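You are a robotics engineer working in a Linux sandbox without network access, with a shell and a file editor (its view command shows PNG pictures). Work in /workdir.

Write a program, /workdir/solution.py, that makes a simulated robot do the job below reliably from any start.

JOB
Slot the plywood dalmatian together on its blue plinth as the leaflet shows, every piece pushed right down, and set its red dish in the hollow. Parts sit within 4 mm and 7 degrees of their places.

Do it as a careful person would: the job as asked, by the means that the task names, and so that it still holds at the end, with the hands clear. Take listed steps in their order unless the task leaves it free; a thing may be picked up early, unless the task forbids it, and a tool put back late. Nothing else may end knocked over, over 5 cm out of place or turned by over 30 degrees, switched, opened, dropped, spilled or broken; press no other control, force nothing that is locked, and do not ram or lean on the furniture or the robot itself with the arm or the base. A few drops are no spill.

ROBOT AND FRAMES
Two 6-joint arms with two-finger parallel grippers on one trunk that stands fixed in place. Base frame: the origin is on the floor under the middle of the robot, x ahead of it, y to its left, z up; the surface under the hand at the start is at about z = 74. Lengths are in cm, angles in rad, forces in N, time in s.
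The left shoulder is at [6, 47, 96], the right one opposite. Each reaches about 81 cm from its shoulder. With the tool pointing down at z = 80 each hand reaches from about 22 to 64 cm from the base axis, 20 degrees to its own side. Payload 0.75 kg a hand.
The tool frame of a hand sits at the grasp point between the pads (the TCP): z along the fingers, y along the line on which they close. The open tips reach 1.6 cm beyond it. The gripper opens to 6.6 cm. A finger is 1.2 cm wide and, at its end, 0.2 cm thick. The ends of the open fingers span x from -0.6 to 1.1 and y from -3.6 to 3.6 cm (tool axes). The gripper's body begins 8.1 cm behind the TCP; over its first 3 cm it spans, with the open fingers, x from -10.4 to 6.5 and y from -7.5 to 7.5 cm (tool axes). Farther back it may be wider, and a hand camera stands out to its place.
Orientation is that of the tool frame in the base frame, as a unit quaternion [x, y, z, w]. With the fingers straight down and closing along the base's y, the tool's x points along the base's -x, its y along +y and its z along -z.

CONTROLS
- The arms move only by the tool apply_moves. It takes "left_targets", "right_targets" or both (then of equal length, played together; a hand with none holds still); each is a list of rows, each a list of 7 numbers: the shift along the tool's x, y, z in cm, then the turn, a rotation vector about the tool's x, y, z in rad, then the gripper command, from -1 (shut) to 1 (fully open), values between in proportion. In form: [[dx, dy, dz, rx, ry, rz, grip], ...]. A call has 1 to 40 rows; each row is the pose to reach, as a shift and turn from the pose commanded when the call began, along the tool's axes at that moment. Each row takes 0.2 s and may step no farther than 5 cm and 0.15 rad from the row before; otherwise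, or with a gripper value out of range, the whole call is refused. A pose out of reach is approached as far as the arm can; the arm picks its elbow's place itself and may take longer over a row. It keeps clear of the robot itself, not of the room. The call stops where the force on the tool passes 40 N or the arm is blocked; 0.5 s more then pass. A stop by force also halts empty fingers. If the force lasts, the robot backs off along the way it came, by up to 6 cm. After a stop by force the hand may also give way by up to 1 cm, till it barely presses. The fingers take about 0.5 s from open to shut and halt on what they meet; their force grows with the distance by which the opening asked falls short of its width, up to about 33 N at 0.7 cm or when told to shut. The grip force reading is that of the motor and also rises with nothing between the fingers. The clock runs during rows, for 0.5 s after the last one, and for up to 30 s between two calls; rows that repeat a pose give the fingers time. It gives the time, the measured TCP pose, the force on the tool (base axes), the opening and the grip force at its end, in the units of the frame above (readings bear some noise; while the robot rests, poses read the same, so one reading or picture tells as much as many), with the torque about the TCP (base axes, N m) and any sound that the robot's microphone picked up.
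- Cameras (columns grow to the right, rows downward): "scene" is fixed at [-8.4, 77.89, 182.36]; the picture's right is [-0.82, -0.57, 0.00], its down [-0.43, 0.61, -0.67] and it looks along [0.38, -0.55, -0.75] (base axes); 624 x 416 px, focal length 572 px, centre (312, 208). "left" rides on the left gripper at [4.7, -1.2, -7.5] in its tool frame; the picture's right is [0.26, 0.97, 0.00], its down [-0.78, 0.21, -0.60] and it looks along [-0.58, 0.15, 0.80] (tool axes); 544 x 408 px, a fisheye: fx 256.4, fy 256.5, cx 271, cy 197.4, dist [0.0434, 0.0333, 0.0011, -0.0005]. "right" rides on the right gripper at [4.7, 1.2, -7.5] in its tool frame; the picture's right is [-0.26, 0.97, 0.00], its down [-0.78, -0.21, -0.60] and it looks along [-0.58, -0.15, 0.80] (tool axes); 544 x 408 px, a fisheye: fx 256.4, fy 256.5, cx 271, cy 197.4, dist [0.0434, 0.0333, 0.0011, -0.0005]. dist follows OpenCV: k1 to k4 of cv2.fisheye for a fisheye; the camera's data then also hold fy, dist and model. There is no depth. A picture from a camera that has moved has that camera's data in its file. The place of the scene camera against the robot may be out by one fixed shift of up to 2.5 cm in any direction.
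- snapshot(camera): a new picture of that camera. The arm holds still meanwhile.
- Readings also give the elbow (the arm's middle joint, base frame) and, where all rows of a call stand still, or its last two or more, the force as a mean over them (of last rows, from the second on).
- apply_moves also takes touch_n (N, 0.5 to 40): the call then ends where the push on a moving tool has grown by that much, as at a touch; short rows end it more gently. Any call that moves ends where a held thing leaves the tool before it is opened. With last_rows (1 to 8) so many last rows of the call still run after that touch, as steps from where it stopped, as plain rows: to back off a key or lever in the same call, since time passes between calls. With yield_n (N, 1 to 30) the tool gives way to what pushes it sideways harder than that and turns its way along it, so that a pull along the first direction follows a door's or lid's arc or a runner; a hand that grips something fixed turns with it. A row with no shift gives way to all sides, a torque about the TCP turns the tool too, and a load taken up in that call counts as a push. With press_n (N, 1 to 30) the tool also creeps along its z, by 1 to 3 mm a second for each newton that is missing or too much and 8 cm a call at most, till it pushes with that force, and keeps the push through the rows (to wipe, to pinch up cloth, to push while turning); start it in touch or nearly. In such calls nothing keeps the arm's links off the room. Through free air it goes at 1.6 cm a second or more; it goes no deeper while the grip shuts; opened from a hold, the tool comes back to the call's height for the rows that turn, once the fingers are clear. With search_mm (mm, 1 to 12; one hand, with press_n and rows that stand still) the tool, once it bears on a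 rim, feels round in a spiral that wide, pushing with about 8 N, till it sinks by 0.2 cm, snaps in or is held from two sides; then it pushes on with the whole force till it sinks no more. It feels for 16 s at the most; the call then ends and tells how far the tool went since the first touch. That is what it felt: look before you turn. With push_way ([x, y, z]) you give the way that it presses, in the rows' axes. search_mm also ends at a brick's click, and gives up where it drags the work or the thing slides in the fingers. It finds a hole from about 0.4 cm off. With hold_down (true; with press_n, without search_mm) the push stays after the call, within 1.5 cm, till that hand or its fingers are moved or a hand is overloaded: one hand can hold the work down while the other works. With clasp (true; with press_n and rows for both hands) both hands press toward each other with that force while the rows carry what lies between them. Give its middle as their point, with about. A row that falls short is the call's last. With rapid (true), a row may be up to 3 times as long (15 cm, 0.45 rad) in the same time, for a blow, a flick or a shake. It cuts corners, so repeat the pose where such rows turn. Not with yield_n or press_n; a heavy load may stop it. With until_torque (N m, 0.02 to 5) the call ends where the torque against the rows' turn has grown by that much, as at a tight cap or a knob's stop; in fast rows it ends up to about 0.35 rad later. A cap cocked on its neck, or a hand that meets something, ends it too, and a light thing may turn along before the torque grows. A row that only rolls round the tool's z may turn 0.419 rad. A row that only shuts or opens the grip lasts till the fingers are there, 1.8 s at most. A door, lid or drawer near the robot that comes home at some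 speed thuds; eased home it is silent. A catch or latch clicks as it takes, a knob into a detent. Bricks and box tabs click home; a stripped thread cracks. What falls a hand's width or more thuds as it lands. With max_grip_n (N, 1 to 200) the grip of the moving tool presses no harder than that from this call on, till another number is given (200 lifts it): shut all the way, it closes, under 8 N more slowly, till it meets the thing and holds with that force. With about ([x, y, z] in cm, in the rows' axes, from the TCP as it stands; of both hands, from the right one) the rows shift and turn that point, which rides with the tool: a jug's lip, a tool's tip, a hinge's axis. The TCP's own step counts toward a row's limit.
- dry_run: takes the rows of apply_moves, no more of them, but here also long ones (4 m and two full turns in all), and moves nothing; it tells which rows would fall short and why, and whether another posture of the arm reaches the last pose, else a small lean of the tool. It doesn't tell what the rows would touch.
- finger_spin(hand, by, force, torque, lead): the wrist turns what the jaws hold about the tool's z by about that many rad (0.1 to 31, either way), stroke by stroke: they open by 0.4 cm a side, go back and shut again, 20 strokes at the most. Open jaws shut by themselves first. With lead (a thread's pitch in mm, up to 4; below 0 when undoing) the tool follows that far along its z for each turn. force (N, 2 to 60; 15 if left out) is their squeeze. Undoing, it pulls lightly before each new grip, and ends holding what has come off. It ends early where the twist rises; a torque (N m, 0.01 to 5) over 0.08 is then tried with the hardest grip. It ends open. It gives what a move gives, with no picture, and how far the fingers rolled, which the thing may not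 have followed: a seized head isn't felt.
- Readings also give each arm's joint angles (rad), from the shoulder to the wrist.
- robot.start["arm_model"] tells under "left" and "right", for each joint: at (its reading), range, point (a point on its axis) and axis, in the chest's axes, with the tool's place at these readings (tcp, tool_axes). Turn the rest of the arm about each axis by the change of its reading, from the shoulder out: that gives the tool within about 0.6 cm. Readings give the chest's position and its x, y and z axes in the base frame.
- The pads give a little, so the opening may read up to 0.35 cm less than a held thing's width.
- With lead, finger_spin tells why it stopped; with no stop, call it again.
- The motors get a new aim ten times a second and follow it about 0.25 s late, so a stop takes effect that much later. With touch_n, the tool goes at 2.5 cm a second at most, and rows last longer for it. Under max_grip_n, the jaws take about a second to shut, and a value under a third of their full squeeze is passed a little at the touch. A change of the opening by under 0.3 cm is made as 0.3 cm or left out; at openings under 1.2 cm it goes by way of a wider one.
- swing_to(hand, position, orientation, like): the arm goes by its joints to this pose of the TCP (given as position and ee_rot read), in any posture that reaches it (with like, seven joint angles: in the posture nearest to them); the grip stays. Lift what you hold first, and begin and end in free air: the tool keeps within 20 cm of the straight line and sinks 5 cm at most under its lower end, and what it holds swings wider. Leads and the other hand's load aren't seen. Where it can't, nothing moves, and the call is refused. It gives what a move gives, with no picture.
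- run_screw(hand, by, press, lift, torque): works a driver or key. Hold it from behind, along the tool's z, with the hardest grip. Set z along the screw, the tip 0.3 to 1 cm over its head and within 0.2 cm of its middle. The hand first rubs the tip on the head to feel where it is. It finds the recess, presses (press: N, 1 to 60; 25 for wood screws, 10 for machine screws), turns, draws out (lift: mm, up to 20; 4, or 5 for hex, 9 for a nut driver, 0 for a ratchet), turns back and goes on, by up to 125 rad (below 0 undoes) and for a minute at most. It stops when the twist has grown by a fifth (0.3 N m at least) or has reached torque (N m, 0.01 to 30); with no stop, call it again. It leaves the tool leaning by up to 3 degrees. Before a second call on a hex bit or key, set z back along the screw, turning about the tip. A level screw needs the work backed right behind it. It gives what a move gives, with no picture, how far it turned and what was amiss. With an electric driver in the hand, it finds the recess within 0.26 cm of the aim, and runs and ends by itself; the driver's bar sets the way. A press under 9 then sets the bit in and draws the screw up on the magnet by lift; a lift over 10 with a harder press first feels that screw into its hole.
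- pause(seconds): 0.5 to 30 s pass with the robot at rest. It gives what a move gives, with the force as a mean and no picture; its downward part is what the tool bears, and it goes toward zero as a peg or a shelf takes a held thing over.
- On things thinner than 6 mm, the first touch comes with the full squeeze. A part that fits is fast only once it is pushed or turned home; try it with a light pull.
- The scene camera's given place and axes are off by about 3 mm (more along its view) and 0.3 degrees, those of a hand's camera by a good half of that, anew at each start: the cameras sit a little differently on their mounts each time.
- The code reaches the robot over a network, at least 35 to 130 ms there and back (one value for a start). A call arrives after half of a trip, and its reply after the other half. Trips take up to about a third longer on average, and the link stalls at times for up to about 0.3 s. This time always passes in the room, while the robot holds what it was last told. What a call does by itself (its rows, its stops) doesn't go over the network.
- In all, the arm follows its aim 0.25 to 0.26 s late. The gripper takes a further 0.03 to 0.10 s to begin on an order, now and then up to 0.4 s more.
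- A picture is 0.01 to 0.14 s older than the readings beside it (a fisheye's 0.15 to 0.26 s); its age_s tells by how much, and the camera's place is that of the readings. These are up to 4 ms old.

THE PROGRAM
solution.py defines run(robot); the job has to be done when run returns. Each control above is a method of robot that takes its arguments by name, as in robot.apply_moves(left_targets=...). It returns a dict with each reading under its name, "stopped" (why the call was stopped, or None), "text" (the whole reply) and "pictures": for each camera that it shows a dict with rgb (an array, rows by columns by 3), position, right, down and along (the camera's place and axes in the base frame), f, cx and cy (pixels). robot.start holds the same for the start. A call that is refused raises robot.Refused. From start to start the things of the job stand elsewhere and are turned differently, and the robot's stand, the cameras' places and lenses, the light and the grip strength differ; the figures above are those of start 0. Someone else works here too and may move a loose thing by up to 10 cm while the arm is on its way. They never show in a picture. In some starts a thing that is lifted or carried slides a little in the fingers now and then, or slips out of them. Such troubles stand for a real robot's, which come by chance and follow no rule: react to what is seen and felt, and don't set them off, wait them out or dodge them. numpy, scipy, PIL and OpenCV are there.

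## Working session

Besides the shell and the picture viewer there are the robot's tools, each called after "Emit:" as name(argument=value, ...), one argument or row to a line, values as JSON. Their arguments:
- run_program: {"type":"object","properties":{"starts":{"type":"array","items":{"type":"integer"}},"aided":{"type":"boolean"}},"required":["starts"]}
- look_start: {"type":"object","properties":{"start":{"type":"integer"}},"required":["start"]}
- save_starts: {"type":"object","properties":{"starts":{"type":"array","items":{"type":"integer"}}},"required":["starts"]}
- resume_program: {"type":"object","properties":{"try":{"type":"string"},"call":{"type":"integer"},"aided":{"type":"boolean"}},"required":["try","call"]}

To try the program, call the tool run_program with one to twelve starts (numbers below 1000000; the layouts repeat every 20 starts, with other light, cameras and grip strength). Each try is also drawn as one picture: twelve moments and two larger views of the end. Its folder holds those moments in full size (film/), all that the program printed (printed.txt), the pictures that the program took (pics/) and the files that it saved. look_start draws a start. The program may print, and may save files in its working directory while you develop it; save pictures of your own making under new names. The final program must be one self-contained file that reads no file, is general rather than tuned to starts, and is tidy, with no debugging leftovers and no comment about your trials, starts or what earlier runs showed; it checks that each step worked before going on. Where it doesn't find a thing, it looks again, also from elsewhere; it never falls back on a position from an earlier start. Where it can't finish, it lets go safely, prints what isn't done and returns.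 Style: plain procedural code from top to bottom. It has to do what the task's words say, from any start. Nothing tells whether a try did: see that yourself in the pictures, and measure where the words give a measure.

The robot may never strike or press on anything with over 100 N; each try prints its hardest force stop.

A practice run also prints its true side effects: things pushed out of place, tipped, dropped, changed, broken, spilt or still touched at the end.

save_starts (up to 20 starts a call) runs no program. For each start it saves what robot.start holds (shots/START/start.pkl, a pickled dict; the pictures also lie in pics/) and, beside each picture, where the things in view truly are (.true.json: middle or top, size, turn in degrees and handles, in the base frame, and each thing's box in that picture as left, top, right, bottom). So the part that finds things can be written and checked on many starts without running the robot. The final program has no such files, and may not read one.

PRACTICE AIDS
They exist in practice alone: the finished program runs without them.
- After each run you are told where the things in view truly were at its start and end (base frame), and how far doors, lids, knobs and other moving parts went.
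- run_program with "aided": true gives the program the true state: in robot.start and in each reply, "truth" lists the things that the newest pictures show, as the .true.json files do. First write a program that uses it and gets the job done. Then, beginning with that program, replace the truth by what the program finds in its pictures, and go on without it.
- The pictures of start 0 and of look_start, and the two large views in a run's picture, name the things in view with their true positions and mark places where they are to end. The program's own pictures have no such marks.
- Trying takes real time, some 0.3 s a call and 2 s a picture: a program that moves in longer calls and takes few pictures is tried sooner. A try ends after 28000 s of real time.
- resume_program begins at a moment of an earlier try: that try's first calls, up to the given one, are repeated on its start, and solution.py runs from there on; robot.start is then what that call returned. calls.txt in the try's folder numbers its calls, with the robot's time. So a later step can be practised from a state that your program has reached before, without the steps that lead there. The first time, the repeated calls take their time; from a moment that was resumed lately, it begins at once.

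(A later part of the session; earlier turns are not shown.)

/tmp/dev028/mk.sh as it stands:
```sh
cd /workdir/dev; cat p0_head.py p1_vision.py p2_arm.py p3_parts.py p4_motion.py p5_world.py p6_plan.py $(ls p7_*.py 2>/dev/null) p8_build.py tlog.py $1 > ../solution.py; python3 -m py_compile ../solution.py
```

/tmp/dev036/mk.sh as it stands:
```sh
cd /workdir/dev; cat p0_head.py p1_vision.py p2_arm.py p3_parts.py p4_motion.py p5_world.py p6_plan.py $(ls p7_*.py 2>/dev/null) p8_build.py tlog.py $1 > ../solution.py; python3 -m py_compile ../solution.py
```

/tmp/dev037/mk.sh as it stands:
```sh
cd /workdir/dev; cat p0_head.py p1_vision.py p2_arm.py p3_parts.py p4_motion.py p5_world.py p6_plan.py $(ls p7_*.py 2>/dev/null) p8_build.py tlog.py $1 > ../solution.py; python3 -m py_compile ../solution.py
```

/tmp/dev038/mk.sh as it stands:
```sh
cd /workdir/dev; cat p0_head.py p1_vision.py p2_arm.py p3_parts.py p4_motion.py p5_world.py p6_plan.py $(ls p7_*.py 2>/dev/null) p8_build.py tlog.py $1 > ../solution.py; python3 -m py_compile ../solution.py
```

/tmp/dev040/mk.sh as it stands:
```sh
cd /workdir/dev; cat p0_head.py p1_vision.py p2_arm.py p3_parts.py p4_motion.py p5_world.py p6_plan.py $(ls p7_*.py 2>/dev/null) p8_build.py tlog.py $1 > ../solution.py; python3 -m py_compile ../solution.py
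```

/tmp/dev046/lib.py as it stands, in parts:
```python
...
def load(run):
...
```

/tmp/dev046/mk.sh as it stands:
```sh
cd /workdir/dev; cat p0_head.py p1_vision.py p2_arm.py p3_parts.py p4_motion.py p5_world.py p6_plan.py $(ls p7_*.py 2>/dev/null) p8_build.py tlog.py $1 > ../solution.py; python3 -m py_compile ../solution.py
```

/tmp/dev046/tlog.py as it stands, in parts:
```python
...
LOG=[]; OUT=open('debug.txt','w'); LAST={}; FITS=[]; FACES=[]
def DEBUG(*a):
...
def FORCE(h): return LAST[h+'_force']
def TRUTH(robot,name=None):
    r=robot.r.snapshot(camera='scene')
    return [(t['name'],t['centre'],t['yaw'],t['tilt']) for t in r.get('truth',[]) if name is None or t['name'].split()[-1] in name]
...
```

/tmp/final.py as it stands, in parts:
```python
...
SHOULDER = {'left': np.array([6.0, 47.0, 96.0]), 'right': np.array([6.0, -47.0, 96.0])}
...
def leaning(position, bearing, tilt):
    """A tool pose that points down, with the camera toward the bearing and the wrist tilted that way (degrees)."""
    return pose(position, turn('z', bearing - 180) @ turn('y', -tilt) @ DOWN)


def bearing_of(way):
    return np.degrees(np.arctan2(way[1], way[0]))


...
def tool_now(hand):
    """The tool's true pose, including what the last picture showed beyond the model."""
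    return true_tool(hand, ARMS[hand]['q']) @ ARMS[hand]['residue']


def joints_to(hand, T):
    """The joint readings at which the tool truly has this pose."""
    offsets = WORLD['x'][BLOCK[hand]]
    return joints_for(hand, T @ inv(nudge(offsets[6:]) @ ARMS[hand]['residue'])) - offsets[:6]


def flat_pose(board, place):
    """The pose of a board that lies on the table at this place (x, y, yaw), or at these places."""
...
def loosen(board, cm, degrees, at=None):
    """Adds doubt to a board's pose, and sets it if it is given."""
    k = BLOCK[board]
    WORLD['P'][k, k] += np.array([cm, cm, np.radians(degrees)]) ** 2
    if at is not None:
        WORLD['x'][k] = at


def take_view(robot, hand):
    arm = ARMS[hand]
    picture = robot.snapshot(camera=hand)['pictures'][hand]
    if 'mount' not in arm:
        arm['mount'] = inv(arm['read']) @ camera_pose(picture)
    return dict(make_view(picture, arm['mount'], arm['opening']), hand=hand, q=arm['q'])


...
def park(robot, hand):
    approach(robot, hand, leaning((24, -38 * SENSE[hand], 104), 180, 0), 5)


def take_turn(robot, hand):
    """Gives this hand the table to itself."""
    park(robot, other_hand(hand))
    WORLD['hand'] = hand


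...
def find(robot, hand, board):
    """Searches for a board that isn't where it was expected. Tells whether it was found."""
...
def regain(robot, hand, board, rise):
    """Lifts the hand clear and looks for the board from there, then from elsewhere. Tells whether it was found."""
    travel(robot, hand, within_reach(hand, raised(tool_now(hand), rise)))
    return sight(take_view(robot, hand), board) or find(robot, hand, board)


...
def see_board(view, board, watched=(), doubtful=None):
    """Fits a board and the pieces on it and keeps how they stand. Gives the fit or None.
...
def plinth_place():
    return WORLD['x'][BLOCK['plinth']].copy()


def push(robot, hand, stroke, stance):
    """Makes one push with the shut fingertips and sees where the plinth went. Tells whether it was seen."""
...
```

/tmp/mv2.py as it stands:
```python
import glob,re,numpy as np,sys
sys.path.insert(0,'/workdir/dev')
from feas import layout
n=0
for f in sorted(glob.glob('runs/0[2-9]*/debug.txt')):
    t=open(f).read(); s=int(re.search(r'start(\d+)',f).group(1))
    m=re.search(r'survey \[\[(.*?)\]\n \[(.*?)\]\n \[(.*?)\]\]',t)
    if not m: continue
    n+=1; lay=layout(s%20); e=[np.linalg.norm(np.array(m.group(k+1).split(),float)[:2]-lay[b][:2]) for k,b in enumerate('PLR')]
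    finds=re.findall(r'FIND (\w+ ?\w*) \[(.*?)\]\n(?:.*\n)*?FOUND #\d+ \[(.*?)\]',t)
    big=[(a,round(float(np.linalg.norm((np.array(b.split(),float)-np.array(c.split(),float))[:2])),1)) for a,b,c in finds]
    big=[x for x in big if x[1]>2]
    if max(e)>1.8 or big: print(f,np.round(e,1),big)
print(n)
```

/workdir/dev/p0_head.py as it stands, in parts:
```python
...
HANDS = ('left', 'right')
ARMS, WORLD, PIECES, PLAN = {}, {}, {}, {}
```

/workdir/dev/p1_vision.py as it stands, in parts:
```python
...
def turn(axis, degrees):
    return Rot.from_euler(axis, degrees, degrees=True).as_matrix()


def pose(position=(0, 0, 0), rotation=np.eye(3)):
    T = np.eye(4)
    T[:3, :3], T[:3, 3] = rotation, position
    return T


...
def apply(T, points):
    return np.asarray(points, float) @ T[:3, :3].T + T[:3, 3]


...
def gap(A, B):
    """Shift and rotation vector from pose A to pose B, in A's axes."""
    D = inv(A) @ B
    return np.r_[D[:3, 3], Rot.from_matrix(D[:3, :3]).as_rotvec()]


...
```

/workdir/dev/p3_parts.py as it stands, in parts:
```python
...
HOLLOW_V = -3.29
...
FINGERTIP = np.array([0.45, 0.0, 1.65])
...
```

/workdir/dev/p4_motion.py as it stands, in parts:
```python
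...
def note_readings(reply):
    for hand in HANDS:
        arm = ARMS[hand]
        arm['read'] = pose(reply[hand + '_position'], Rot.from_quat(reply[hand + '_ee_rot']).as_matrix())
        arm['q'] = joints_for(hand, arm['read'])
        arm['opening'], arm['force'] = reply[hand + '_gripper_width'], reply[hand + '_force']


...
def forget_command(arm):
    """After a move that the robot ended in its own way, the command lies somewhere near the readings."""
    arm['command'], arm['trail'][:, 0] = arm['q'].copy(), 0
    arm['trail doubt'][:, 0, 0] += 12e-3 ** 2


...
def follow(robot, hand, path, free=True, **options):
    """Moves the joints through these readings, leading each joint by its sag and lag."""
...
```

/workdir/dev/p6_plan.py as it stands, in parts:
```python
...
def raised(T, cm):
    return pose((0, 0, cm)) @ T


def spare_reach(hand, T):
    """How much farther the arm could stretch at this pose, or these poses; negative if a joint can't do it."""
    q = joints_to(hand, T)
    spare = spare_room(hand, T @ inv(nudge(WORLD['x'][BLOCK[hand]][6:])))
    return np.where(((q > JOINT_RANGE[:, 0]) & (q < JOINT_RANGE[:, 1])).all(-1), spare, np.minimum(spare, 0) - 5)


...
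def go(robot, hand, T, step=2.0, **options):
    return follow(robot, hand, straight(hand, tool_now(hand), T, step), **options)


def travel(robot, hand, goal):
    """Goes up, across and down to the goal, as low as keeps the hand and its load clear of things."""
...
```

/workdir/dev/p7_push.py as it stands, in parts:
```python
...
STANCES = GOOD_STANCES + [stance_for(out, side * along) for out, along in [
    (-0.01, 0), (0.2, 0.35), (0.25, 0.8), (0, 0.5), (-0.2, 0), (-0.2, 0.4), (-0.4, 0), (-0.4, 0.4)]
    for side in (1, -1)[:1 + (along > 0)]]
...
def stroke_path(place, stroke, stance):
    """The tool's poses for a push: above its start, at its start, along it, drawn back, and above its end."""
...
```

```bash
cd /workdir; cp -r dev /tmp/dev047; grep -v "shove" runs/047_start182/debug.txt | cut -c1-250 | head -40; cat > dev/t12.py <<'EOF'

def STEP(name): DEBUG('#####',name,len(LOG)-1)
def dragged(place, point, bearing, length):
    way, places = turn('z', bearing)[:2, 0], [place]
    for _ in range(length):
        x, y = turn('z', np.degrees(places[-1][2]))[:2, :2] @ point
        angle = (x * way[1] - y * way[0]) / (120 + x * x + y * y)
        places.append(places[-1] + (way[0] + angle * y, way[1] - angle * x, angle))
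    return np.array(places)
def main(robot):
    D='/workdir/runs/047_start182/'; L=pickle.load(open(D+'log.pkl','rb'))
    a,w,p=pickle.load(open(D+'state_18.pkl','rb')); ARMS.update(a); PIECES.update(p); WORLD.update(w)
    for h in HANDS: ARMS[h]['residue']=np.eye(4); ARMS[h]['command']=L[38][2][h]
    note_readings(robot.start); LAST.update(robot.start)
    DEBUG(find(robot,'right','plinth'), plinth_place()*(1,1,57.3), TRUTH(robot,'plinth'))
    for hand,point,bearing,length,press in [('right',(0,-4.5),180,4,6),('right',(12,-4.5),180,4,10),('left',(-12,4),180,4,10),('left',(0,4.5),180,4,14),('right',(0,4.5),0,5,10),('right',(12,4.5),20,5,10)]:
        take_turn(robot,hand); ARMS[hand]['grip']=0
        def path_of():
            places=dragged(plinth_place(),point,bearing,length)
            tips=[apply(T,np.r_[point,1.4]) for T in flat_pose('plinth',places)]
            return places,[leaning(t,bearing_of(SHOULDER[hand]-tips[0]),25)@pose(-FINGERTIP) for t in tips]
        places,path=path_of()
        DEBUG('reach',spare_reach(hand,np.array(path)), path[0][:3,3])
        if spare_reach(hand,np.array(path)).min()<0: continue
        travel(robot,hand,raised(path[0],3.5))
        DEBUG('see',see_board(take_view(robot,hand),'plinth'))
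        places,path=path_of(); t0=TRUTH(robot,'plinth')
        go(robot,hand,path[0],0.5,free=False)
        DEBUG('down',gap(path[0],tool_now(hand)),FORCE(hand))
        arm=ARMS[hand]; way=(-arm['read'][2,:3]).tolist()
        follow(robot,hand,[joints_to(hand,path[0])]*6+[joints_to(hand,T) for T in path]+[joints_to(hand,path[-1])]*2,free=False,press_n=press,push_way=way)
        DEBUG('end',path[-1][:3,3],tool_now(hand)[:3,3],FORCE(hand),LAST['text'][-400:])
        forget_command(arm)
        loosen('plinth',1,5,places[-1])
        seen=regain(robot,hand,'plinth',9)
        DEBUG('DRAG',hand,point,press,seen,places[0]*(1,1,57.3),(places[-1]-places[0])*(1,1,57.3),(plinth_place()-places[0])*(1,1,57.3),t0,TRUTH(robot,'plinth'), arm['trail'].T*1e3)
    for hand in HANDS: park(robot,hand)
EOF
sh dev/mk.sh t12.py
```

```text
survey [[ 49.92   0.5  261.98]
 [ 48.95  31.73 270.09]
 [ 49.96 -30.42 270.85]] 29.00 68.00
##### dish 18
NOTE 23 None ['left hand out of reach, approached as far as the arm can: row 5 (row 5: joint 2 at its end (1 is at the shoulder); short by 0.7 cm and 0.0 rad)']
NOTE 24 None ['left hand out of reach, approached as far as the arm can: row 2 (row 2: joint 2 at its end (1 is at the shoulder); short by 0.8 cm and 0.0 rad)']
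FIND plinth [ 50.68   0.09 260.81]
FOUND #37 [ 56.24  -2.12 259.12]
PUSH 37 left ((-13.3, 6.5, 90), np.float64(9.0)) [27] [ 50.68   0.09 260.81] [ 2.9  -8.34 38.39] [ 1.29  5.84 -1.68] [0.66]
PUSH 46 left ((-13.3, -6.5, -90), np.float64(0.75)) [0] [ 55.23  -0.84 259.06] [ 0.02  0.75 -3.2 ] [ 0.01  0.72 -3.89] [1.41]
PUSH 56 right ((15, -5.2, 0), np.float64(1.5)) [3] [ 56.1   -0.98 255.62] [-1.5   0.03 -2.65] [-0.06  2.96  1.19] [-0.74]
FIND plinth [ 58.01  -1.24 256.75]
FOUND #71 [ 58.99  -1.84 256.36]
PUSH 71 left ((-7, -6.5, -90), np.float64(0.75)) [0] [ 58.01  -1.24 256.75] [ 0.01  0.75 -2.15] [ 0.36  1.09 -0.38] [-0.85]
===== dish None 209.80 72
FAILED dish right rack False
DONE ['dish', 'front legs', 'hind legs', 'backbone', 'large rib a', 'large rib b', 'large rib c', 'small rib a', 'small rib b', 'collar', 'rump', 'tail', 'head', 'bone', 'ears'] 216.20
```

Emit:
resume_program(
  try="047_start182",
  call=37,
  aided=true,
)

```text
start 182: the program ran to its end; ended at 234 s after 49 calls; force stops 0; side effects: none; picture: runs/048_start182/film.png
truly, at the start (base frame, cm): blue dog plinth middle [49.5, 0.3, 75.4], turned -98.0 degrees; hind legs middle [56.8, 38.7, 80.7], turned -90.0 degrees; front legs middle [56.8, 30.5, 80.7], turned -90.0 degrees; rump middle [56.8, 23.3, 77.9], turned -90.0 degrees; large rib middle [49.3, 38.6, 78.2], turned -90.0 degrees; small rib middle [49.3, 30.7, 77.4], turned -90.0 degrees; large rib middle [49.3, 23.4, 78.2], turned -90.0 degrees; black ears middle [41.8, 38.7, 77.3], turned -90.0 degrees; large rib middle [41.8, 30.4, 78.2], turned -90.0 degrees; small rib middle [41.8, 23.3, 77.4], turned -90.0 degrees; backbone middle [57.7, -30.4, 78.4], turned -89.0 degrees; dog head middle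 [50.1, -24.3, 78.5], turned -89.0 degrees; dog tail middle [50.3, -32.7, 78.5], turned -89.0 degrees; red collar middle [50.4, -39.0, 77.7], turned -89.0 degrees; plywood bone middle [42.6, -24.5, 76.7], turned -89.0 degrees; toy dog dish middle [43.7, -35.7, 76.4], turned -89.0 degrees
truly, at the end (base frame, cm): blue dog plinth middle [57.1, -1.6, 75.4], turned -97.0 degrees; hind legs middle [56.8, 38.7, 80.7], turned -90.0 degrees; front legs middle [56.8, 30.5, 80.7], turned -90.0 degrees; rump middle [56.8, 23.3, 77.9], turned -90.0 degrees; large rib middle [49.3, 38.6, 78.2], turned -90.0 degrees; small rib middle [49.3, 30.7, 77.4], turned -90.0 degrees; large rib middle [49.3, 23.4, 78.2], turned -90.0 degrees; black ears middle [41.8, 38.7, 77.3], turned -90.0 degrees; large rib middle [41.8, 30.4, 78.2], turned -90.0 degrees; small rib middle [41.8, 23.3, 77.4], turned -90.0 degrees; backbone middle [57.7, -30.4, 78.4], turned -89.0 degrees; dog head middle [50.1, -24.3, 78.5], turned -89.0 degrees; dog tail middle [50.3, -32.7, 78.5], turned -89.0 degrees; red collar middle [50.4, -39.0, 77.7], turned -89.0 degrees; plywood bone middle [42.6, -24.5, 76.7], turned -89.0 degrees; toy dog dish middle [43.7, -35.7, 76.4], turned -89.0 degrees
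```

```bash
cd /workdir; cat runs/048_start182/debug.txt | cut -c1-600
```

```text
FIND plinth [ 49.92   0.5  261.98]
FOUND #3 [ 57.02  -1.26 261.77]
True [ 57.02  -1.26 261.77] [('blue dog plinth', [57.2, -1.7, 75.4], -98.0, 0)]
reach [2.32 3.01 3.68 4.34 5.  ] [52.36 -0.82 78.49]
see [147/167]
down [-0.33  0.14 -0.31 -0.1  -0.8  -0.19] [0.9, 1.2, 4.6]
end [48.65 -0.99 78.49] [48.67 -0.55 78.  ] [1.6, 2.1, 0.9] 0.9]
right_mean force: [3.54, 3.16, 1.08]
right_wrist_torque: [-0.06, 0.06, 0.0]
right_gripper_width: 0.0
right_grasp_force: 23.0
right_joint angles: [0.864, 0.942, 0.0, 1.094, -0.148, 0.663, 0.148]
right_elbow: [23.98, -25.91, 108.8]
right joints allow a turn about the tool's z of: [2.793, -3.142]
chest position: [-0.01, -0.0, 96.01]
chest axes: [[1.0, 0.0, 0.0], [0.0, 1.0, 0.0], [0.0, 0.0, 1.0]]
DRAG right (0, -4.5) 6 True [ 57.31  -1.43 261.69] [-3.99  0.08  1.02] [-0.05 -0.05  0.24] [('blue dog plinth', [57.2, -1.7, 75.4], -98.0, 0)] [('blue dog plinth', [57.2, -1.7, 75.4], -98.0, 0)] [[ 0.   10.63 17.84 -2.7  -1.62 -0.66]
 [ 3.    9.59  3.49  1.83  2.67  5.3 ]]
reach [11.03 11.76 12.49 13.2  13.89] [ 50.89 -12.9   78.49]
see [208/233]
down [-0.24  0.03 -0.25 -0.07 -0.53  0.03] [0.9, 0.7, 2.9]
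end [ 46.91 -12.79  78.49] [ 48.9  -12.86  78.83] [4.6, -0.9, 11.4] t_mean force: [6.68, 0.74, 9.61]
right_wrist_torque: [-0.07, -0.03, 0.02]
right_gripper_width: 0.0
right_grasp_force: 22.9
right_joint angles: [0.716, 0.66, 0.0, 1.649, -0.237, 0.346, 0.246]
right_elbow: [23.39, -31.79, 116.08]
right joints allow a turn about the tool's z of: [2.793, -3.316]
chest position: [-0.02, -0.0, 96.01]
chest axes: [[1.0, 0.0, 0.0001], [0.0, 1.0, 0.0], [-0.0001, 0.0, 1.0]]
DRAG right (12, -4.5) 10 True [ 57.26  -1.4  261.93] [-2.34 -1.03 -8.76] [-0.29 -0.08 -0.56] [('blue dog plinth', [57.2, -1.7, 75.4], -98.0, 0)] [('blue dog plinth', [57.0, -1.7, 75.4], -99.0, 0)] [[23.9  25.23 23.87 11.79  5.64 -8.4 ]
 [ 3.14 12.47  7.77  1.8   2.22  3.  ]]
reach [0.49 1.3  2.1  2.9  3.69] [62.5   9.95 78.49]
see [141/172]
down [-0.28 -0.38 -0.18  0.49  0.    0.19] [-11.5, 6.8, 5.4]
end [58.79  9.86 78.49] [60.77  9.89 78.79] [9.0, -3.5, 10.6] right_mean force: [1.06, 0.78, 0.93]
right_wrist_torque: [0.0, -0.02, 0.03]
right_gripper_width: 0.0
right_grasp_force: 22.4
right_joint angles: [0.51, -0.564, 0.0, 2.14, -0.108, 1.553, 0.538]
right_elbow: [-3.62, -52.4, 124.49]
left joints allow a turn about the tool's z of: [2.967, -2.967]
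chest position: [-0.03, -0.0, 96.01]
chest axes: [[1.0, 0.0, 0.0002], [0.0, 1.0, 0.0], [-0.0002, 0.0, 1.0]]
DRAG left (-12, 4) 10 True [ 57.22  -1.48 261.01] [-2.09 -0.84  9.45] [-0.23  0.03  0.83] [('blue dog plinth', [57.0, -1.7, 75.4], -99.0, 0)] [('blue dog plinth', [56.8, -1.7, 75.4], -98.0, 0)] [[22.75 37.66 16.21  3.43 17.76  4.22]
 [ 5.36 10.95  7.11  1.8   1.8   3.71]]
reach [-5.8  -5.07 -4.35 -3.64 -2.93] [61.22 -1.9  78.49]
reach [  -3.08   -3.84   -4.61 -308.91 -353.76 -398.96] [61.21 -2.27 78.49]
reach [  5.01   4.05   3.1  122.54  67.5   12.38] [ 59.48 -14.12  78.49]
see [103/149]
down [-0.15 -0.01 -0.22 -0.06 -0.4   0.03] [-7.7, -6.1, 4.0]
end [ 64.25 -12.27  78.49] [ 64.28 -12.49  77.11] [-9.9, -6.0, 5.1] _mean force: [-9.68, -6.37, 3.84]
right_wrist_torque: [-0.02, 0.09, 0.04]
right_gripper_width: 0.0
right_grasp_force: 23.0
right_joint angles: [0.562, 1.159, 0.0, 0.675, -0.091, 0.864, 0.037]
right_elbow: [31.29, -31.08, 102.5]
right joints allow a turn about the tool's z of: [2.967, -2.967]
chest position: [-0.01, -0.0, 96.01]
chest axes: [[1.0, 0.0, 0.0001], [0.0, 1.0, 0.0], [-0.0001, 0.0, 1.0]]
DRAG right (12, 4.5) 10 True [ 57.07  -1.38 261.87] [ 1.96  0.84 12.88] [0.25 0.29 1.13] [('blue dog plinth', [56.8, -1.7, 75.4], -98.0, 0)] [('blue dog plinth', [57.1, -1.6, 75.4], -97.0, 0)] [[ 0.   23.76 -6.89  0.    7.65  0.  ]
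 [ 3.24 13.86  6.21  1.8   1.8   3.  ]]
```

```bash
cd /workdir; python3 /tmp/mv2.py; for r in 021_start6 024_start9 038_start147 039_start141 043_start145 043_start160 047_start187 047_start191 047_start183; do echo "== $r"; grep -E "^#####|^FIND|^FOUND|^PUSH|^survey" runs/$r/debug.txt | cut -c1-190 | grep -B2 -A2 "^FIND" | head -14; done
```

```text
runs/020_start0/debug.txt [0.5 0.9 0.4] [('plinth', 3.6)]
runs/020_start2/debug.txt [0.3 0.5 0.4] [('plinth', 2.1)]
runs/021_start13/debug.txt [0.5 0.4 0.3] [('plinth', 44.1)]
runs/021_start6/debug.txt [0.2 0.3 0.3] [('plinth', 5.2)]
runs/021_start9/debug.txt [0.2 0.2 0.3] [('right rack', 22.1)]
runs/024_start9/debug.txt [0.2 0.2 0.3] [('plinth', 6.0)]
runs/038_start147/debug.txt [0.5 0.4 0.4] [('plinth', 8.6)]
runs/039_start141/debug.txt [0.4 0.7 0.4] [('plinth', 5.4)]
runs/043_start145/debug.txt [0.3 0.6 0.3] [('plinth', 8.8)]
runs/043_start160/debug.txt [0.4 0.9 0.3] [('plinth', 5.8)]
runs/046_start175/debug.txt [0.1 0.1 0.3] [('plinth', 3.0)]
runs/047_start182/debug.txt [0.5 0.5 0.6] [('plinth', 6.0)]
runs/047_start187/debug.txt [0.4 0.5 0.2] [('plinth', 7.4)]
runs/047_start191/debug.txt [0.5 0.4 0.5] [('plinth', 7.8)]
143
== 021_start6
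PUSH 72 left ((7, 6.5, 90), np.float64(1.5)) [0] [ 38.94   5.29 133.11] [-0.06 -1.5  -4.3 ] [ 0.1  -1.9  -6.44] [2.06]
PUSH 99 left ((-7, -6.5, -90), np.float64(12.0)) [7] [ 40.43   6.71 126.96] [  3.5   11.29 -34.42] [  3.29  12.69 -30.74] [-0.26]
FIND plinth [28.32  1.71 96.22]
FOUND #106 [28.19  1.57 96.31]
PUSH 120 right ((-7, 6.5, 90), np.float64(3.0)) [25] [28.19  1.57 96.31] [ 0.22 -2.99  8.6 ] [ 0.26 -3.11  8.53] [0.64]
--
##### bone 539
##### ears 563
FIND plinth [29.45  2.38 90.37]
FOUND #569 [28.78  7.56 91.87]
== 024_start9
survey [[ 35.91   8.81 280.86]
FIND plinth [ 35.91   8.81 280.86]
FOUND #22 [ 30.11  10.31 278.49]
PUSH 32 left ((-15, 0, 180), np.float64(1.5)) [0] [ 30.    10.42 278.65] [ 1.5 -0.   0. ] [1.39 0.01 0.05] [2.81]
== 038_start147
survey [[ 44.08   5.02 338.56]
##### dish 18
FIND plinth [ 44.08   5.02 338.56]
FOUND #23 [ 39.37  -2.16 337.33]
PUSH 42 right ((4.5, -6.5, -90), np.float64(7.5)) [3] [ 39.12  -2.32 337.04] [-0.97  7.42 14.83] [-0.94  7.48 14.48] [5.53]
--
##### rump 436
##### tail 508
FIND plinth [ 36.75  -4.02 386.5 ]
FOUND #526 [ 37.24  -2.82 380.16]
FIND plinth [ 37.24  -2.82 380.16]
FOUND #532 [ 37.88  -2.55 378.98]
FIND plinth [ 37.88  -2.55 378.98]
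FOUND #539 [ 37.69  -2.64 379.93]
== 039_start141
survey [[ 38.28  11.98 272.19]
##### dish 18
FIND plinth [ 38.28  11.98 272.19]
FOUND #25 [ 43.6   11.39 266.93]
PUSH 49 left ((-10, 6.5, 90), np.float64(9.0)) [3] [ 43.7   11.34 266.89] [ 2.53 -8.51 33.08] [ 2.68 -8.2  33.45] [0.65]
== 043_start145
survey [[ 43.39   2.29   9.2 ]
##### dish 18
FIND plinth [43.39  2.29  9.2 ]
FOUND #25 [40.68 10.61  8.31]
PUSH 46 left ((-10, 6.5, 90), np.float64(8.25)) [1] [40.76 10.72  8.05] [ 2.13 -7.87 30.32] [ 2.34 -7.88 28.54] [3.27]
== 043_start160
survey [[ 44.5    3.42 219.35]
##### dish 18
FIND plinth [ 44.5    3.42 219.35]
FOUND #22 [ 38.74   4.2  218.57]
PUSH 36 right ((13.3, 6.5, 90), np.float64(3.75)) [0] [ 38.59   4.28 218.9 ] [ -0.52  -3.7  -16.  ] [  0.19  -4.02 -17.6 ] [0.09]
PUSH 58 left ((-4.5, -6.5, -90), np.float64(9.75)) [0] [ 35.69   7.48 201.4 ] [  1.62   9.57 -19.28] [  1.56   9.89 -22.12] [3.27]
PUSH 67 left ((10, -6.5, -90), np.float64(1.5)) [0] [ 37.86  -2.27 179.15] [-0.07  1.5   5.51] [-0.26  1.73  6.72] [3.01]
FIND plinth [ 35.27  -4.02 180.86]
FOUND #84 [ 36.26  -4.12 182.04]
PUSH 84 right ((-15, 5.2, 180), np.float64(3.0)) [27] [ 38.26  -3.84 186.16] [ 3.   -0.14 -5.3 ] [ 2.02  0.06 -4.12] [1.54]
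== 047_start187
survey [[ 44.18   5.01 338.7 ]
##### dish 18
FIND plinth [ 44.18   5.01 338.7 ]
FOUND #23 [ 42.38  12.2  338.98]
PUSH 48 left ((-7, 6.5, 90), np.float64(12.0)) [14] [ 42.31  12.38 339.09] [  3.5  -11.29  34.42] [  3.63 -12.58  26.89] [5.69]
== 047_start191
survey [[ 45.54  14.17 226.  ]
##### dish 36
FIND plinth [ 37.04   7.88 207.63]
FOUND #60 [ 40.    15.12 225.12]
PUSH 60 left ((-15, 5.2, 180), np.float64(10.5)) [20] [ 45.4   14.15 226.18] [ 10.32  -1.68 -18.55] [ 3.04 -4.57 -1.06] [3.98]
--
PUSH 107 left ((-15, 0, 180), np.float64(4.5)) [25] [ 39.38   3.96 181.02] [ 4.5 -0.   0. ] [ 3.81  0.39 -1.05] [0.8]
PUSH 116 left ((0, -6.5, -90), np.float64(0.75)) [0] [ 35.71   3.5  179.61] [-0.    0.75 -0.  ] [-0.11  0.64  2.39] [0.33]
FIND plinth [ 34.24   2.82 180.6 ]
FOUND #127 [ 33.88   3.33 179.77]
PUSH 127 left ((-15, 2.6, 180), np.float64(1.5)) [25] [ 35.74   2.85 182.  ] [ 1.5  -0.02 -1.4 ] [ 1.84 -0.54 -2.23] [-0.44]
== 047_start183
##### dish 18
PUSH 33 right ((13.3, -6.5, -90), np.float64(3.75)) [2] [40.96  0.36  2.35] [-0.52  3.7  16.  ] [-0.22  3.96 16.74] [1.12]
FIND plinth [32.59  0.23 34.95]
FOUND #59 [33.29  0.37 33.34]
PUSH 59 left ((15, 5.2, 0), np.float64(9.0)) [27] [40.59  4.3  19.06] [-8.88 -1.24 15.9 ] [-8.18 -1.33 14.28] [1.69]
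```

```bash
cd /workdir; grep -h shove runs/047_start18[1345]/debug.txt | head -50; cat > dev/t12.py <<'EOF'

def STEP(name): DEBUG('#####',name,len(LOG)-1)
_cp=contact_pose
def contact_pose(contact, off=0.0):
    u,v,b=contact
    return pose((0,0,0.3*(abs(u)<15 and abs(v)<6.5)))@_cp(contact,off)
def main(robot):
    D='/workdir/runs/047_start182/'; L=pickle.load(open(D+'log.pkl','rb'))
    a,w,p=pickle.load(open(D+'state_18.pkl','rb')); ARMS.update(a); PIECES.update(p); WORLD.update(w)
    for h in HANDS: ARMS[h]['residue']=np.eye(4); ARMS[h]['command']=L[38][2][h]
    note_readings(robot.start); LAST.update(robot.start); PLAN['barred']=[]
    DEBUG(find(robot,'right','plinth'), plinth_place()*(1,1,57.3), TRUTH(robot,'plinth'))
    for out,length,order in [(30,4,range(len(STANCES))),(0,4,range(len(STANCES))),(-20,4,[27,25,20]),(200,4,[0,1,2]),(20,5,[25,20]),(-40,4,[0,3])]:
        b=out-np.degrees(plinth_place()[2]); c=(-11.17-2.35*np.cos(np.radians(b)),HOLLOW_V-2.35*np.sin(np.radians(b)),b)
        ok=[(h,k) for k in order for h in HANDS if spare_reach(h,np.array(stroke_path(plinth_place(),(c,length),STANCES[k]))).min()>0.5]
        DEBUG('OK',ok)
        if not ok: continue
        h,k=ok[0]
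        push(robot,h,(c,length),STANCES[k])
        DEBUG(TRUTH(robot,'plinth'))
    for hand in HANDS: park(robot,hand)
EOF
sh dev/mk.sh t12.py
```

```text
   shove [-0.19 -0.26  0.48] [-0.37 -0.37] [9.0, -3.9, -3.6]
   shove [-0.18 -0.3   0.45] [-0.68 -0.86] [9.6, -2.2, -2.9]
   shove [-0.16 -0.2   0.39] [-1.01 -1.16] [10.4, -2.5, -2.4]
   shove [-0.04 -0.    0.32] [-1.12 -1.13] [8.5, -2.2, -2.4]
   shove [-0.09 -0.13  0.33] [-1.3  -1.36] [8.2, -0.4, -3.0]
   shove [-0.02 -0.07  0.28] [-1.31 -1.51] [5.8, -0.8, -3.0]
   shove [-0.   -0.07  0.25] [-1.26 -1.68] [7.6, -1.4, -2.4]
   shove [-0.01 -0.02  0.21] [-1.29 -1.73] [8.4, -0.8, -2.5]
   shove [0.05 0.03 0.17] [-1.16 -1.68] [6.8, -1.2, -2.5]
   shove [-0.12 -0.05  0.11] [-1.46 -1.74] [6.8, -0.2, -3.4]
   shove [-0.14 -0.09  0.1 ] [-1.81 -1.91] [7.3, -0.2, -2.9]
   shove [0.02 0.03 0.15] [-1.77 -1.84] [6.4, -1.1, -2.8]
   shove [-0.03 -0.05  0.12] [-1.84 -1.96] [7.6, 0.6, -2.7]
   shove [-0.01 -0.04  0.12] [-1.84 -2.08] [6.7, 0.2, -2.6]
   shove [-0.01 -0.1   0.13] [-1.83 -2.4 ] [6.0, 0.4, -3.3]
   shove [0.43 0.3  0.34] [0.46 0.46] [1.5, -8.8, -2.2]
   shove [ 0.65  0.41 -0.18] [1.26 0.96] [-3.2, 0.5, 1.2]
   shove [ 0.48  0.38 -0.28] [1.75 1.56] [-4.0, 3.4, 3.9]
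   shove [ 0.34  0.38 -0.34] [1.97 2.3 ] [-5.3, 2.2, 3.2]
   shove [-0.06  0.06 -0.31] [1.76 2.56] [-3.7, 1.4, 2.6]
   shove [ 0.02  0.11 -0.24] [1.65 2.88] [-6.5, 2.8, 5.1]
   shove [ 0.08  0.18 -0.3 ] [1.58 3.31] [-4.5, -1.0, 3.5]
   shove [-0.05  0.09 -0.3 ] [1.35 3.64] [-7.0, 2.7, 4.2]
   shove [-0.02  0.09 -0.31] [1.16 3.95] [-5.9, 3.4, 4.7]
   shove [ 0.1   0.13 -0.25] [1.22 4.18] [-6.6, 0.3, 3.9]
   shove [-0.01 -0.01 -0.27] [1.23 4.15] [-5.8, 1.6, 3.0]
   shove [-0.3  -0.15 -0.27] [0.7  4.14] [-1.9, -4.3, 2.7]
   shove [ 0.09 -0.   -0.23] [0.94 4.01] [-5.7, 3.1, 5.1]
   shove [-0.09 -0.26  0.05] [-0.08 -0.65] [-2.9, 5.6, 4.4]
   shove [-0.56 -0.77 -0.03] [-1.24 -2.35] [7.2, 3.0, -1.9]
   shove [-0.37 -0.23 -0.23] [-2.16 -2.73] [7.5, 2.3, -2.2]
   shove [-0.07  0.05 -0.3 ] [-2.41 -2.53] [6.0, 1.9, -0.4]
   shove [-0.09 -0.   -0.26] [-2.67 -2.47] [5.6, 2.6, -1.7]
   shove [-0.07 -0.05 -0.3 ] [-2.82 -2.58] [5.3, 3.2, 0.1]
   shove [ 0.09  0.07 -0.31] [-2.6  -2.45] [4.5, 1.9, -0.4]
   shove [-0.16 -0.29 -0.27] [-2.83 -3.21] [4.8, 2.8, 0.6]
   shove [ 0.12  0.12 -0.27] [-2.6  -2.92] [5.1, 2.9, -0.7]
   shove [-0.22 -0.54 -0.2 ] [-2.81 -4.43] [5.7, 9.3, 12.6]
   shove [-0.16 -0.19 -0.13] [-3.09 -4.9 ] [5.3, 8.1, 7.9]
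   shove [ 0.05 -0.05 -0.12] [-2.93 -5.1 ] [1.2, 7.6, 4.5]
   shove [ 0.04 -0.09 -0.11] [-2.78 -5.41] [5.1, 7.9, 8.2]
   shove [ 0.11 -0.01 -0.1 ] [-2.53 -5.5 ] [2.8, 8.6, 6.9]
   shove [ 0.08 -0.28 -0.07] [-2.18 -6.43] [2.4, 12.0, 10.2]
   shove [ 0.22  0.24 -0.1 ] [-1.84 -5.8 ] [-1.1, 7.7, 3.4]
   shove [ 0.27  0.35 -0.1 ] [-1.46 -4.83] [-0.9, 7.5, 6.3]
   shove [ 0.28  0.35 -0.1 ] [-1.05 -3.87] [3.5, 0.1, -3.6]
   shove [-0.13 -0.4   0.04] [-0.1  -1.28] [-4.0, 8.6, 4.3]
   shove [-0.52 -0.5  -0.04] [-0.98 -2.75] [-1.6, 6.5, 2.4]
   shove [-0.35 -0.14 -0.16] [-1.65 -3.05] [-1.3, 9.7, 5.5]
   shove [-0.09  0.01 -0.15] [-1.84 -2.97] [-1.4, 8.4, 4.9]
```

Emit:
resume_program(
  try="047_start182",
  call=37,
  aided=true,
)

```text
start 182: the program ran to its end; ended at 222 s after 57 calls; force stops 0; side effects: none; picture: runs/049_start182/film.png
truly, at the start (base frame, cm): blue dog plinth middle [49.5, 0.3, 75.4], turned -98.0 degrees; hind legs middle [56.8, 38.7, 80.7], turned -90.0 degrees; front legs middle [56.8, 30.5, 80.7], turned -90.0 degrees; rump middle [56.8, 23.3, 77.9], turned -90.0 degrees; large rib middle [49.3, 38.6, 78.2], turned -90.0 degrees; small rib middle [49.3, 30.7, 77.4], turned -90.0 degrees; large rib middle [49.3, 23.4, 78.2], turned -90.0 degrees; black ears middle [41.8, 38.7, 77.3], turned -90.0 degrees; large rib middle [41.8, 30.4, 78.2], turned -90.0 degrees; small rib middle [41.8, 23.3, 77.4], turned -90.0 degrees; backbone middle [57.7, -30.4, 78.4], turned -89.0 degrees; dog head middle [50.1, -24.3, 78.5], turned -89.0 degrees; dog tail middle [50.3, -32.7, 78.5], turned -89.0 degrees; red collar middle [50.4, -39.0, 77.7], turned -89.0 degrees; plywood bone middle [42.6, -24.5, 76.7], turned -89.0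 degrees; toy dog dish middle [43.7, -35.7, 76.4], turned -89.0 degrees
truly, at the end (base frame, cm): blue dog plinth middle [54.1, -2.7, 75.4], turned -85.0 degrees; hind legs middle [56.8, 38.7, 80.7], turned -90.0 degrees; front legs middle [56.8, 30.5, 80.7], turned -90.0 degrees; rump middle [56.8, 23.3, 77.9], turned -90.0 degrees; large rib middle [49.3, 38.6, 78.2], turned -90.0 degrees; small rib middle [49.3, 30.7, 77.4], turned -90.0 degrees; large rib middle [49.3, 23.4, 78.2], turned -90.0 degrees; black ears middle [41.8, 38.7, 77.3], turned -90.0 degrees; large rib middle [41.8, 30.4, 78.2], turned -90.0 degrees; small rib middle [41.8, 23.3, 77.4], turned -90.0 degrees; backbone middle [57.7, -30.4, 78.4], turned -89.0 degrees; dog head middle [50.1, -24.3, 78.5], turned -89.0 degrees; dog tail middle [50.3, -32.7, 78.5], turned -89.0 degrees; red collar middle [50.4, -39.0, 77.7], turned -89.0 degrees; plywood bone middle [42.6, -24.5, 76.7], turned -89.0 degrees; toy dog dish middle [43.7, -35.7, 76.4], turned -89.0 degrees
```

```bash
cd /workdir; cat runs/049_start182/debug.txt | cut -c1-300
```

```text
FIND plinth [ 49.92   0.5  261.98]
FOUND #3 [ 57.14  -1.21 261.82]
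True [ 57.14  -1.21 261.82] [('blue dog plinth', [57.2, -1.7, 75.4], -98.0, 0)]
OK [('left', 1), ('left', 7), ('left', 18), ('left', 20), ('left', 22), ('left', 25), ('left', 28)]
NOTE 9 stopped in row 5 (left hand): the force on the tool changed by as much as was asked; the commanded pose now lies on the row's line, as far along as the tool got ["stopped in row 5 (left hand): the force on the tool changed by as much as was asked; the commanded pose now lies on the row's line
PUSH 12 left ((np.float64(-9.716685821043422), np.float64(-5.136720849842707), np.float64(-231.79831067519353)), 4) [1] [ 57.4   -1.5  261.36] [ 2.86 -2.78 15.39] [-0.04  0.03 -0.04] [1.25]
[('blue dog plinth', [57.2, -1.7, 75.4], -98.0, 0)]
OK [('left', 22), ('left', 24), ('left', 25), ('left', 27), ('left', 28)]
   shove [-0.93  0.04 -0.79] [-2.76  1.44] [7.9, -4.9, 3.8]
   shove [-1.06 -0.38 -0.8 ] [-5.24  2.05] [12.8, -5.9, 3.1]
   shove [-1.39 -0.67 -0.89] [-8.15  2.37] [13.8, -2.6, 6.0]
   shove [-1.47 -0.92 -1.  ] [-10.88   2.11] [9.9, 3.0, 10.1]
   shove [-0.66 -0.4  -1.  ] [-12.09   1.97] [10.7, 2.6, 10.5]
   shove [-0.62 -0.23 -0.99] [-13.39   2.2 ] [13.5, 0.0, 10.8]
   shove [ 0.43  0.5  -0.95] [-12.96   2.97] [10.2, 1.0, 12.5]
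   shove [ 0.03  0.29 -0.96] [-13.26   3.72] [10.9, 0.4, 11.8]
PUSH 27 left ((np.float64(-10.814827782514088), np.float64(-5.613005100279839), np.float64(-261.30717029028597)), 4) [22] [ 57.45  -1.47 261.35] [ 1.14 -3.82 15.94] [ 1.52 -3.76 15.05] [0.46]
[('blue dog plinth', [53.3, -2.6, 75.4], -83.0, 0)]
OK [('left', 27), ('left', 25), ('left', 20)]
PUSH 34 left ((np.float64(-12.213995772404367), np.float64(-5.39536762281598), np.float64(-296.37558909002286)), 4) [27] [ 53.55  -2.39 276.35] [-1.35 -3.76 13.28] [0.02 0.01 0.07] [0.46]
[('blue dog plinth', [53.3, -2.6, 75.4], -83.0, 0)]
OK [('left', 0), ('left', 2)]
   shove [ 0.31  0.74 -0.65] [-0.17  1.31] [-7.3, 5.8, 11.4]
   shove [ 0.95  1.28 -0.63] [0.77 2.91] [-10.8, 3.1, 15.4]
   shove [ 1.01  1.31 -0.64] [1.87 4.42] [-23.5, 9.4, 24.2]
PUSH 43 left ((np.float64(-11.722591085464574), np.float64(-1.0058933710824522), np.float64(-76.3998214062849)), 4) [0] [ 53.63  -2.49 276.44] [ -0.39   3.97 -16.01] [ 0.19  0.8  -2.12] [0.54]
[('blue dog plinth', [54.1, -2.7, 75.4], -85.0, 0)]
OK [('left', 25)]
PUSH 50 left ((np.float64(-10.533962100705132), np.float64(-5.5522899439860876), np.float64(-254.29678733308378)), 5) [25] [ 54.42  -2.6  274.3 ] [ 2.16 -4.48 20.02] [-0.   -0.    0.01] [0.51]
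[('blue dog plinth', [54.1, -2.7, 75.4], -85.0, 0)]
OK []
```

```bash
cd /workdir; sed -i 's/0.3\*(abs(u)<15/0.8*(abs(u)<15/' dev/t12.py; sed -i 's/\[(30,4,range(len(STANCES))),(0,4,range(len(STANCES))),(-20,4,\[27,25,20\]),(200,4,\[0,1,2\]),(20,5,\[25,20\]),(-40,4,\[0,3\])\]/[(30,4,range(len(STANCES))),(-20,4,[27,25,20]),(200,4,[0,1,2]),(20,5,[25,20]),(180,3,[3]),(0,4,[24,22]),(90,3,[0,3]),(-60,4,[22,0,3])]/' dev/t12.py; sh dev/mk.sh t12.py
```

```text
(no output)
```

Emit:
resume_program(
  try="047_start182",
  call=37,
  aided=true,
)

```text
start 182: the program ran to its end; ended at 326 s after 126 calls; force stops 1, the hardest at 40 N; side effects: none; picture: runs/050_start182/film.png
truly, at the start (base frame, cm): blue dog plinth middle [49.5, 0.3, 75.4], turned -98.0 degrees; hind legs middle [56.8, 38.7, 80.7], turned -90.0 degrees; front legs middle [56.8, 30.5, 80.7], turned -90.0 degrees; rump middle [56.8, 23.3, 77.9], turned -90.0 degrees; large rib middle [49.3, 38.6, 78.2], turned -90.0 degrees; small rib middle [49.3, 30.7, 77.4], turned -90.0 degrees; large rib middle [49.3, 23.4, 78.2], turned -90.0 degrees; black ears middle [41.8, 38.7, 77.3], turned -90.0 degrees; large rib middle [41.8, 30.4, 78.2], turned -90.0 degrees; small rib middle [41.8, 23.3, 77.4], turned -90.0 degrees; backbone middle [57.7, -30.4, 78.4], turned -89.0 degrees; dog head middle [50.1, -24.3, 78.5], turned -89.0 degrees; dog tail middle [50.3, -32.7, 78.5], turned -89.0 degrees; red collar middle [50.4, -39.0, 77.7], turned -89.0 degrees; plywood bone middle [42.6, -24.5, 76.7], turned -89.0 degrees; toy dog dish middle [43.7, -35.7, 76.4], turned -89.0 degrees
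truly, at the end (base frame, cm): blue dog plinth middle [47.0, -2.6, 75.4], turned -56.0 degrees; hind legs middle [56.8, 38.7, 80.7], turned -90.0 degrees; front legs middle [56.8, 30.5, 80.7], turned -90.0 degrees; rump middle [56.8, 23.3, 77.9], turned -90.0 degrees; large rib middle [49.3, 38.6, 78.2], turned -90.0 degrees; small rib middle [49.3, 30.7, 77.4], turned -90.0 degrees; large rib middle [49.3, 23.4, 78.2], turned -90.0 degrees; black ears middle [41.8, 38.7, 77.3], turned -90.0 degrees; large rib middle [41.8, 30.4, 78.2], turned -90.0 degrees; small rib middle [41.8, 23.3, 77.4], turned -90.0 degrees; backbone middle [58.1, -33.7, 78.4], turned -92.0 degrees; dog head middle [50.8, -27.4, 78.5], turned -92.0 degrees; dog tail middle [50.6, -35.7, 78.5], turned -92.0 degrees; red collar middle [50.4, -42.0, 77.7], turned -92.0 degrees; plywood bone middle [43.4, -27.1, 76.7], turned -92.0 degrees; toy dog dish middle [43.9, -38.3, 76.4], turned -92.0 degrees
```

```bash
cd /workdir; cat runs/050_start182/debug.txt | sed 's/np.float64//g; s/\([0-9]\.[0-9][0-9]\)[0-9]*/\1/g' | cut -c1-220
```

```text
FIND plinth [ 49.92   0.5  261.98]
FOUND #3 [ 57.14  -1.22 261.84]
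True [ 57.14  -1.22 261.84] [('blue dog plinth', [57.2, -1.7, 75.4], -98.0, 0)]
OK [('left', 1), ('left', 7), ('left', 18), ('left', 20), ('left', 22), ('left', 25), ('left', 28)]
   shove [-0.68 -0.22 -0.48] [-1.67  0.51] [10.0, -5.7, 5.1]
   shove [-1.03 -0.81 -0.49] [-3.42  0.09] [9.0, -3.0, 6.6]
   shove [-1.3  -1.25 -0.53] [-5.18 -1.11] [13.2, -2.4, 4.9]
   shove [-0.08 -0.31 -0.52] [-4.96 -1.78] [7.3, 0.8, 7.2]
   shove [-0.81 -0.82 -0.52] [-5.9  -2.76] [13.4, -0.8, 5.9]
   shove [-1.06 -0.97 -0.61] [-7.23 -3.84] [11.9, 5.0, 6.7]
   shove [-0.6  -0.63 -0.62] [-7.84 -4.71] [12.3, 4.9, 8.0]
   shove [-0.7  -0.37 -1.07] [-9.06 -4.73] [11.5, 6.5, 9.5]
   shove [-0.68 -0.33 -1.07] [-10.27  -4.69] [7.5, 11.3, 16.6]
   shove [-0.69 -0.34 -1.05] [-11.48  -4.66] [6.5, 12.5, 15.0]
PUSH 26 left (((-9.71), (-5.13), (-231.82)), 4) [1] [ 57.4   -1.51 261.41] [ 2.86 -2.78 15.39] [ 2.23 -2.62 10.4 ] [-0.03]
[('blue dog plinth', [54.1, -3.5, 75.4], -88.0, 0)]
OK [('left', 27), ('left', 25)]
   shove [-0.55  0.09 -0.3 ] [-1.66  0.95] [7.4, -4.7, 0.1]
   shove [-0.67 -0.   -0.33] [-3.52  1.84] [8.8, -7.9, -1.0]
   shove [-0.74 -0.13 -0.48] [-5.38  2.49] [11.2, -5.9, 1.1]
   shove [-0.61 -0.2  -0.49] [-6.78  2.77] [9.6, -3.5, 3.1]
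   shove [-0.53 -0.18 -0.5 ] [-7.98  3.  ] [10.8, -3.9, 2.7]
   shove [-0.21 -0.03 -0.5 ] [-8.52  3.19] [10.0, -4.8, 3.5]
   shove [-0.9  -0.24 -0.48] [-10.6    3.69] [12.7, -2.7, 10.4]
   shove [-0.8  -0.25 -0.49] [-12.41   4.04] [14.4, -2.4, 12.2]
   shove [-0.53 -0.18 -0.47] [-13.58   4.22] [13.4, -2.1, 13.5]
PUSH 41 left (((-12.04), (-5.47), (-291.79)), 4) [27] [ 54.52  -3.39 271.79] [-1.02 -3.86 13.9 ] [-0.91 -3.28 12.23] [-0.18]
[('blue dog plinth', [50.8, -2.6, 75.4], -76.0, 0)]
OK [('left', 0), ('left', 2)]
   shove [ 0.2   0.45 -0.17] [-0.08  0.86] [-6.5, 5.8, 5.4]
   shove [ 0.86  0.89 -0.16] [1.1  1.85] [-6.5, 1.7, 11.0]
   shove [ 1.84  1.62 -0.14] [4.04 3.22] [-11.6, 0.1, 13.0]
NOTE 48 stopped in row 4 (left hand): the force on the tool passed its limit at 40 N (the readings are from after the stop); the commanded pose is now the measured one ['stopped in row 4 (left hand): the force on the too
PUSH 51 left (((-11.41), (-0.95), (-84.00)), 4) [0] [ 51.24  -2.64 284.  ] [  0.14   3.98 -15.88] [ 0.19  1.42 -4.16] [0.19]
[('blue dog plinth', [52.2, -2.6, 75.4], -80.0, 0)]
OK [('left', 25)]
   shove [-0.47 -0.08 -0.27] [-1.11  0.34] [5.8, -4.0, -2.0]
   shove [-0.63 -0.18 -0.35] [-2.52  0.63] [7.7, -4.3, -1.5]
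   shove [-0.99 -0.52 -0.53] [-4.44  0.45] [7.1, -1.4, 1.9]
   shove [-1.72 -1.05 -0.58] [-7.58 -0.24] [7.7, 4.4, 9.4]
   shove [-1.71 -1.19 -0.64] [-10.48  -1.33] [9.4, 8.3, 13.8]
   shove [-1.12 -0.81 -0.68] [-12.3   -2.16] [8.1, 13.5, 15.0]
   shove [ 0.03  0.09 -0.69] [-12.32  -1.97] [7.2, 11.9, 16.4]
   shove [-0.84 -0.7  -0.68] [-13.5   -2.89] [7.2, 19.7, 17.5]
PUSH 65 left (((-10.75), (-5.60), (-259.82)), 5) [25] [ 52.6   -2.48 279.76] [ 1.71 -4.67 19.96] [ 0.43 -3.49 14.49] [-1.31]
[('blue dog plinth', [48.8, -3.5, 75.4], -66.0, 0)]
OK [('left', 3)]
   shove [ 0.35  0.24 -0.06] [0.54 0.2 ] [-6.5, 5.8, 2.5]
   shove [ 0.79  0.37 -0.05] [2.01 0.14] [-12.5, 9.8, 6.9]
   shove [ 0.4   0.38 -0.03] [2.51 0.61] [-7.3, 5.0, 1.2]
   shove [-0.03 -0.01 -0.05] [2.46 0.63] [-8.4, 5.1, 1.1]
   shove [ 0.09 -0.11 -0.03] [2.84 0.23] [-7.9, 4.9, 3.4]
   shove [-0.08 -0.2  -0.03] [ 2.91 -0.18] [-9.7, 6.8, 2.0]
PUSH 77 left (((-10.20), (-1.14), (-114.22)), 3) [3] [ 49.27  -3.49 294.32] [  1.47   2.61 -10.19] [ 1.34  2.82 -8.71] [-1.19]
[('blue dog plinth', [51.9, -3.6, 75.4], -74.0, 0)]
OK [('left', 24), ('left', 22)]
   shove [-0.52 -0.12 -0.07] [-1.14  0.36] [6.8, -6.1, -1.1]
   shove [-0.84 -0.41 -0.11] [-2.67  0.35] [9.6, -7.4, -1.5]
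   shove [-0.52 -0.44 -0.24] [-3.38 -0.16] [9.1, -4.1, 1.6]
   shove [-0.54 -0.16 -0.27] [-4.47  0.09] [8.2, -4.6, -0.8]
   shove [-0.14 -0.23 -0.24] [-4.51 -0.37] [9.5, -4.1, 0.1]
   shove [-0.01 -0.13 -0.29] [-4.38 -0.72] [0.7, 7.2, 4.4]
   shove [-0.3  -0.25 -0.35] [-4.75 -1.07] [0.5, 7.9, 4.2]
   shove [-0.21 -0.18 -0.35] [-5.   -1.33] [1.0, 9.2, 5.6]
PUSH 91 left (((-11.80), (-5.55), (-285.58)), 4) [24] [ 52.4   -3.54 285.6 ] [-0.58 -3.95 14.59] [-0.78 -3.67 14.39] [-1.45]
[('blue dog plinth', [48.1, -3.8, 75.4], -60.0, 0)]
OK [('left', 0), ('left', 3)]
   shove [-0.38 -0.26 -0.16] [-0.49 -0.37] [-4.0, 7.0, 5.9]
   shove [-0.62 -0.8  -0.16] [-0.85 -2.1 ] [-5.5, 13.1, 8.5]
   shove [-0.74 -0.85 -0.15] [-1.37 -3.87] [-5.7, 15.9, 10.1]
   shove [-0.67 -0.45 -0.15] [-2.2  -4.48] [-2.5, 11.7, 5.2]
   shove [ 0.01  0.12 -0.15] [-2.32 -4.13] [-5.8, 20.9, 16.3]
PUSH 102 left (((-9.13), (-4.46), (-209.96)), 3) [0] [ 48.6   -3.76 299.83] [ 2.71 -1.27  9.86] [ 2.01 -1.06 10.58] [-3.12]
[('blue dog plinth', [48.1, -6.0, 75.4], -49.0, 0)]
OK [('left', 22), ('right', 0)]
   shove [-0.1   0.14 -0.18] [-0.42  0.58] [8.0, -8.6, 0.0]
   shove [-0.01  0.66 -0.26] [-1.33  2.67] [8.7, -12.2, -0.5]
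   shove [ 0.16  0.48 -0.47] [-1.58  3.93] [8.0, -11.0, 0.1]
   shove [-0.   -0.04 -0.49] [-1.53  3.81] [4.8, -8.5, 2.3]
   shove [ 0.01  0.4  -0.52] [-2.02  5.  ] [7.7, -12.2, 1.3]
   shove [ 0.08  0.36 -0.57] [-2.27  5.96] [7.4, -11.2, 1.3]
   shove [ 0.05  0.37 -0.56] [-2.6   6.98] [6.1, -12.1, 2.4]
   shove [ 0.05  0.09 -0.56] [-2.59  7.19] [4.0, -8.3, 9.5]
PUSH 116 left (((-13.48), (-2.86), (-370.39)), 4) [22] [ 48.67  -6.03 310.47] [-3.86  1.03 -9.06] [-3.39  1.36 -6.97] [-0.07]
[('blue dog plinth', [47.0, -2.6, 75.4], -56.0, 0)]
```

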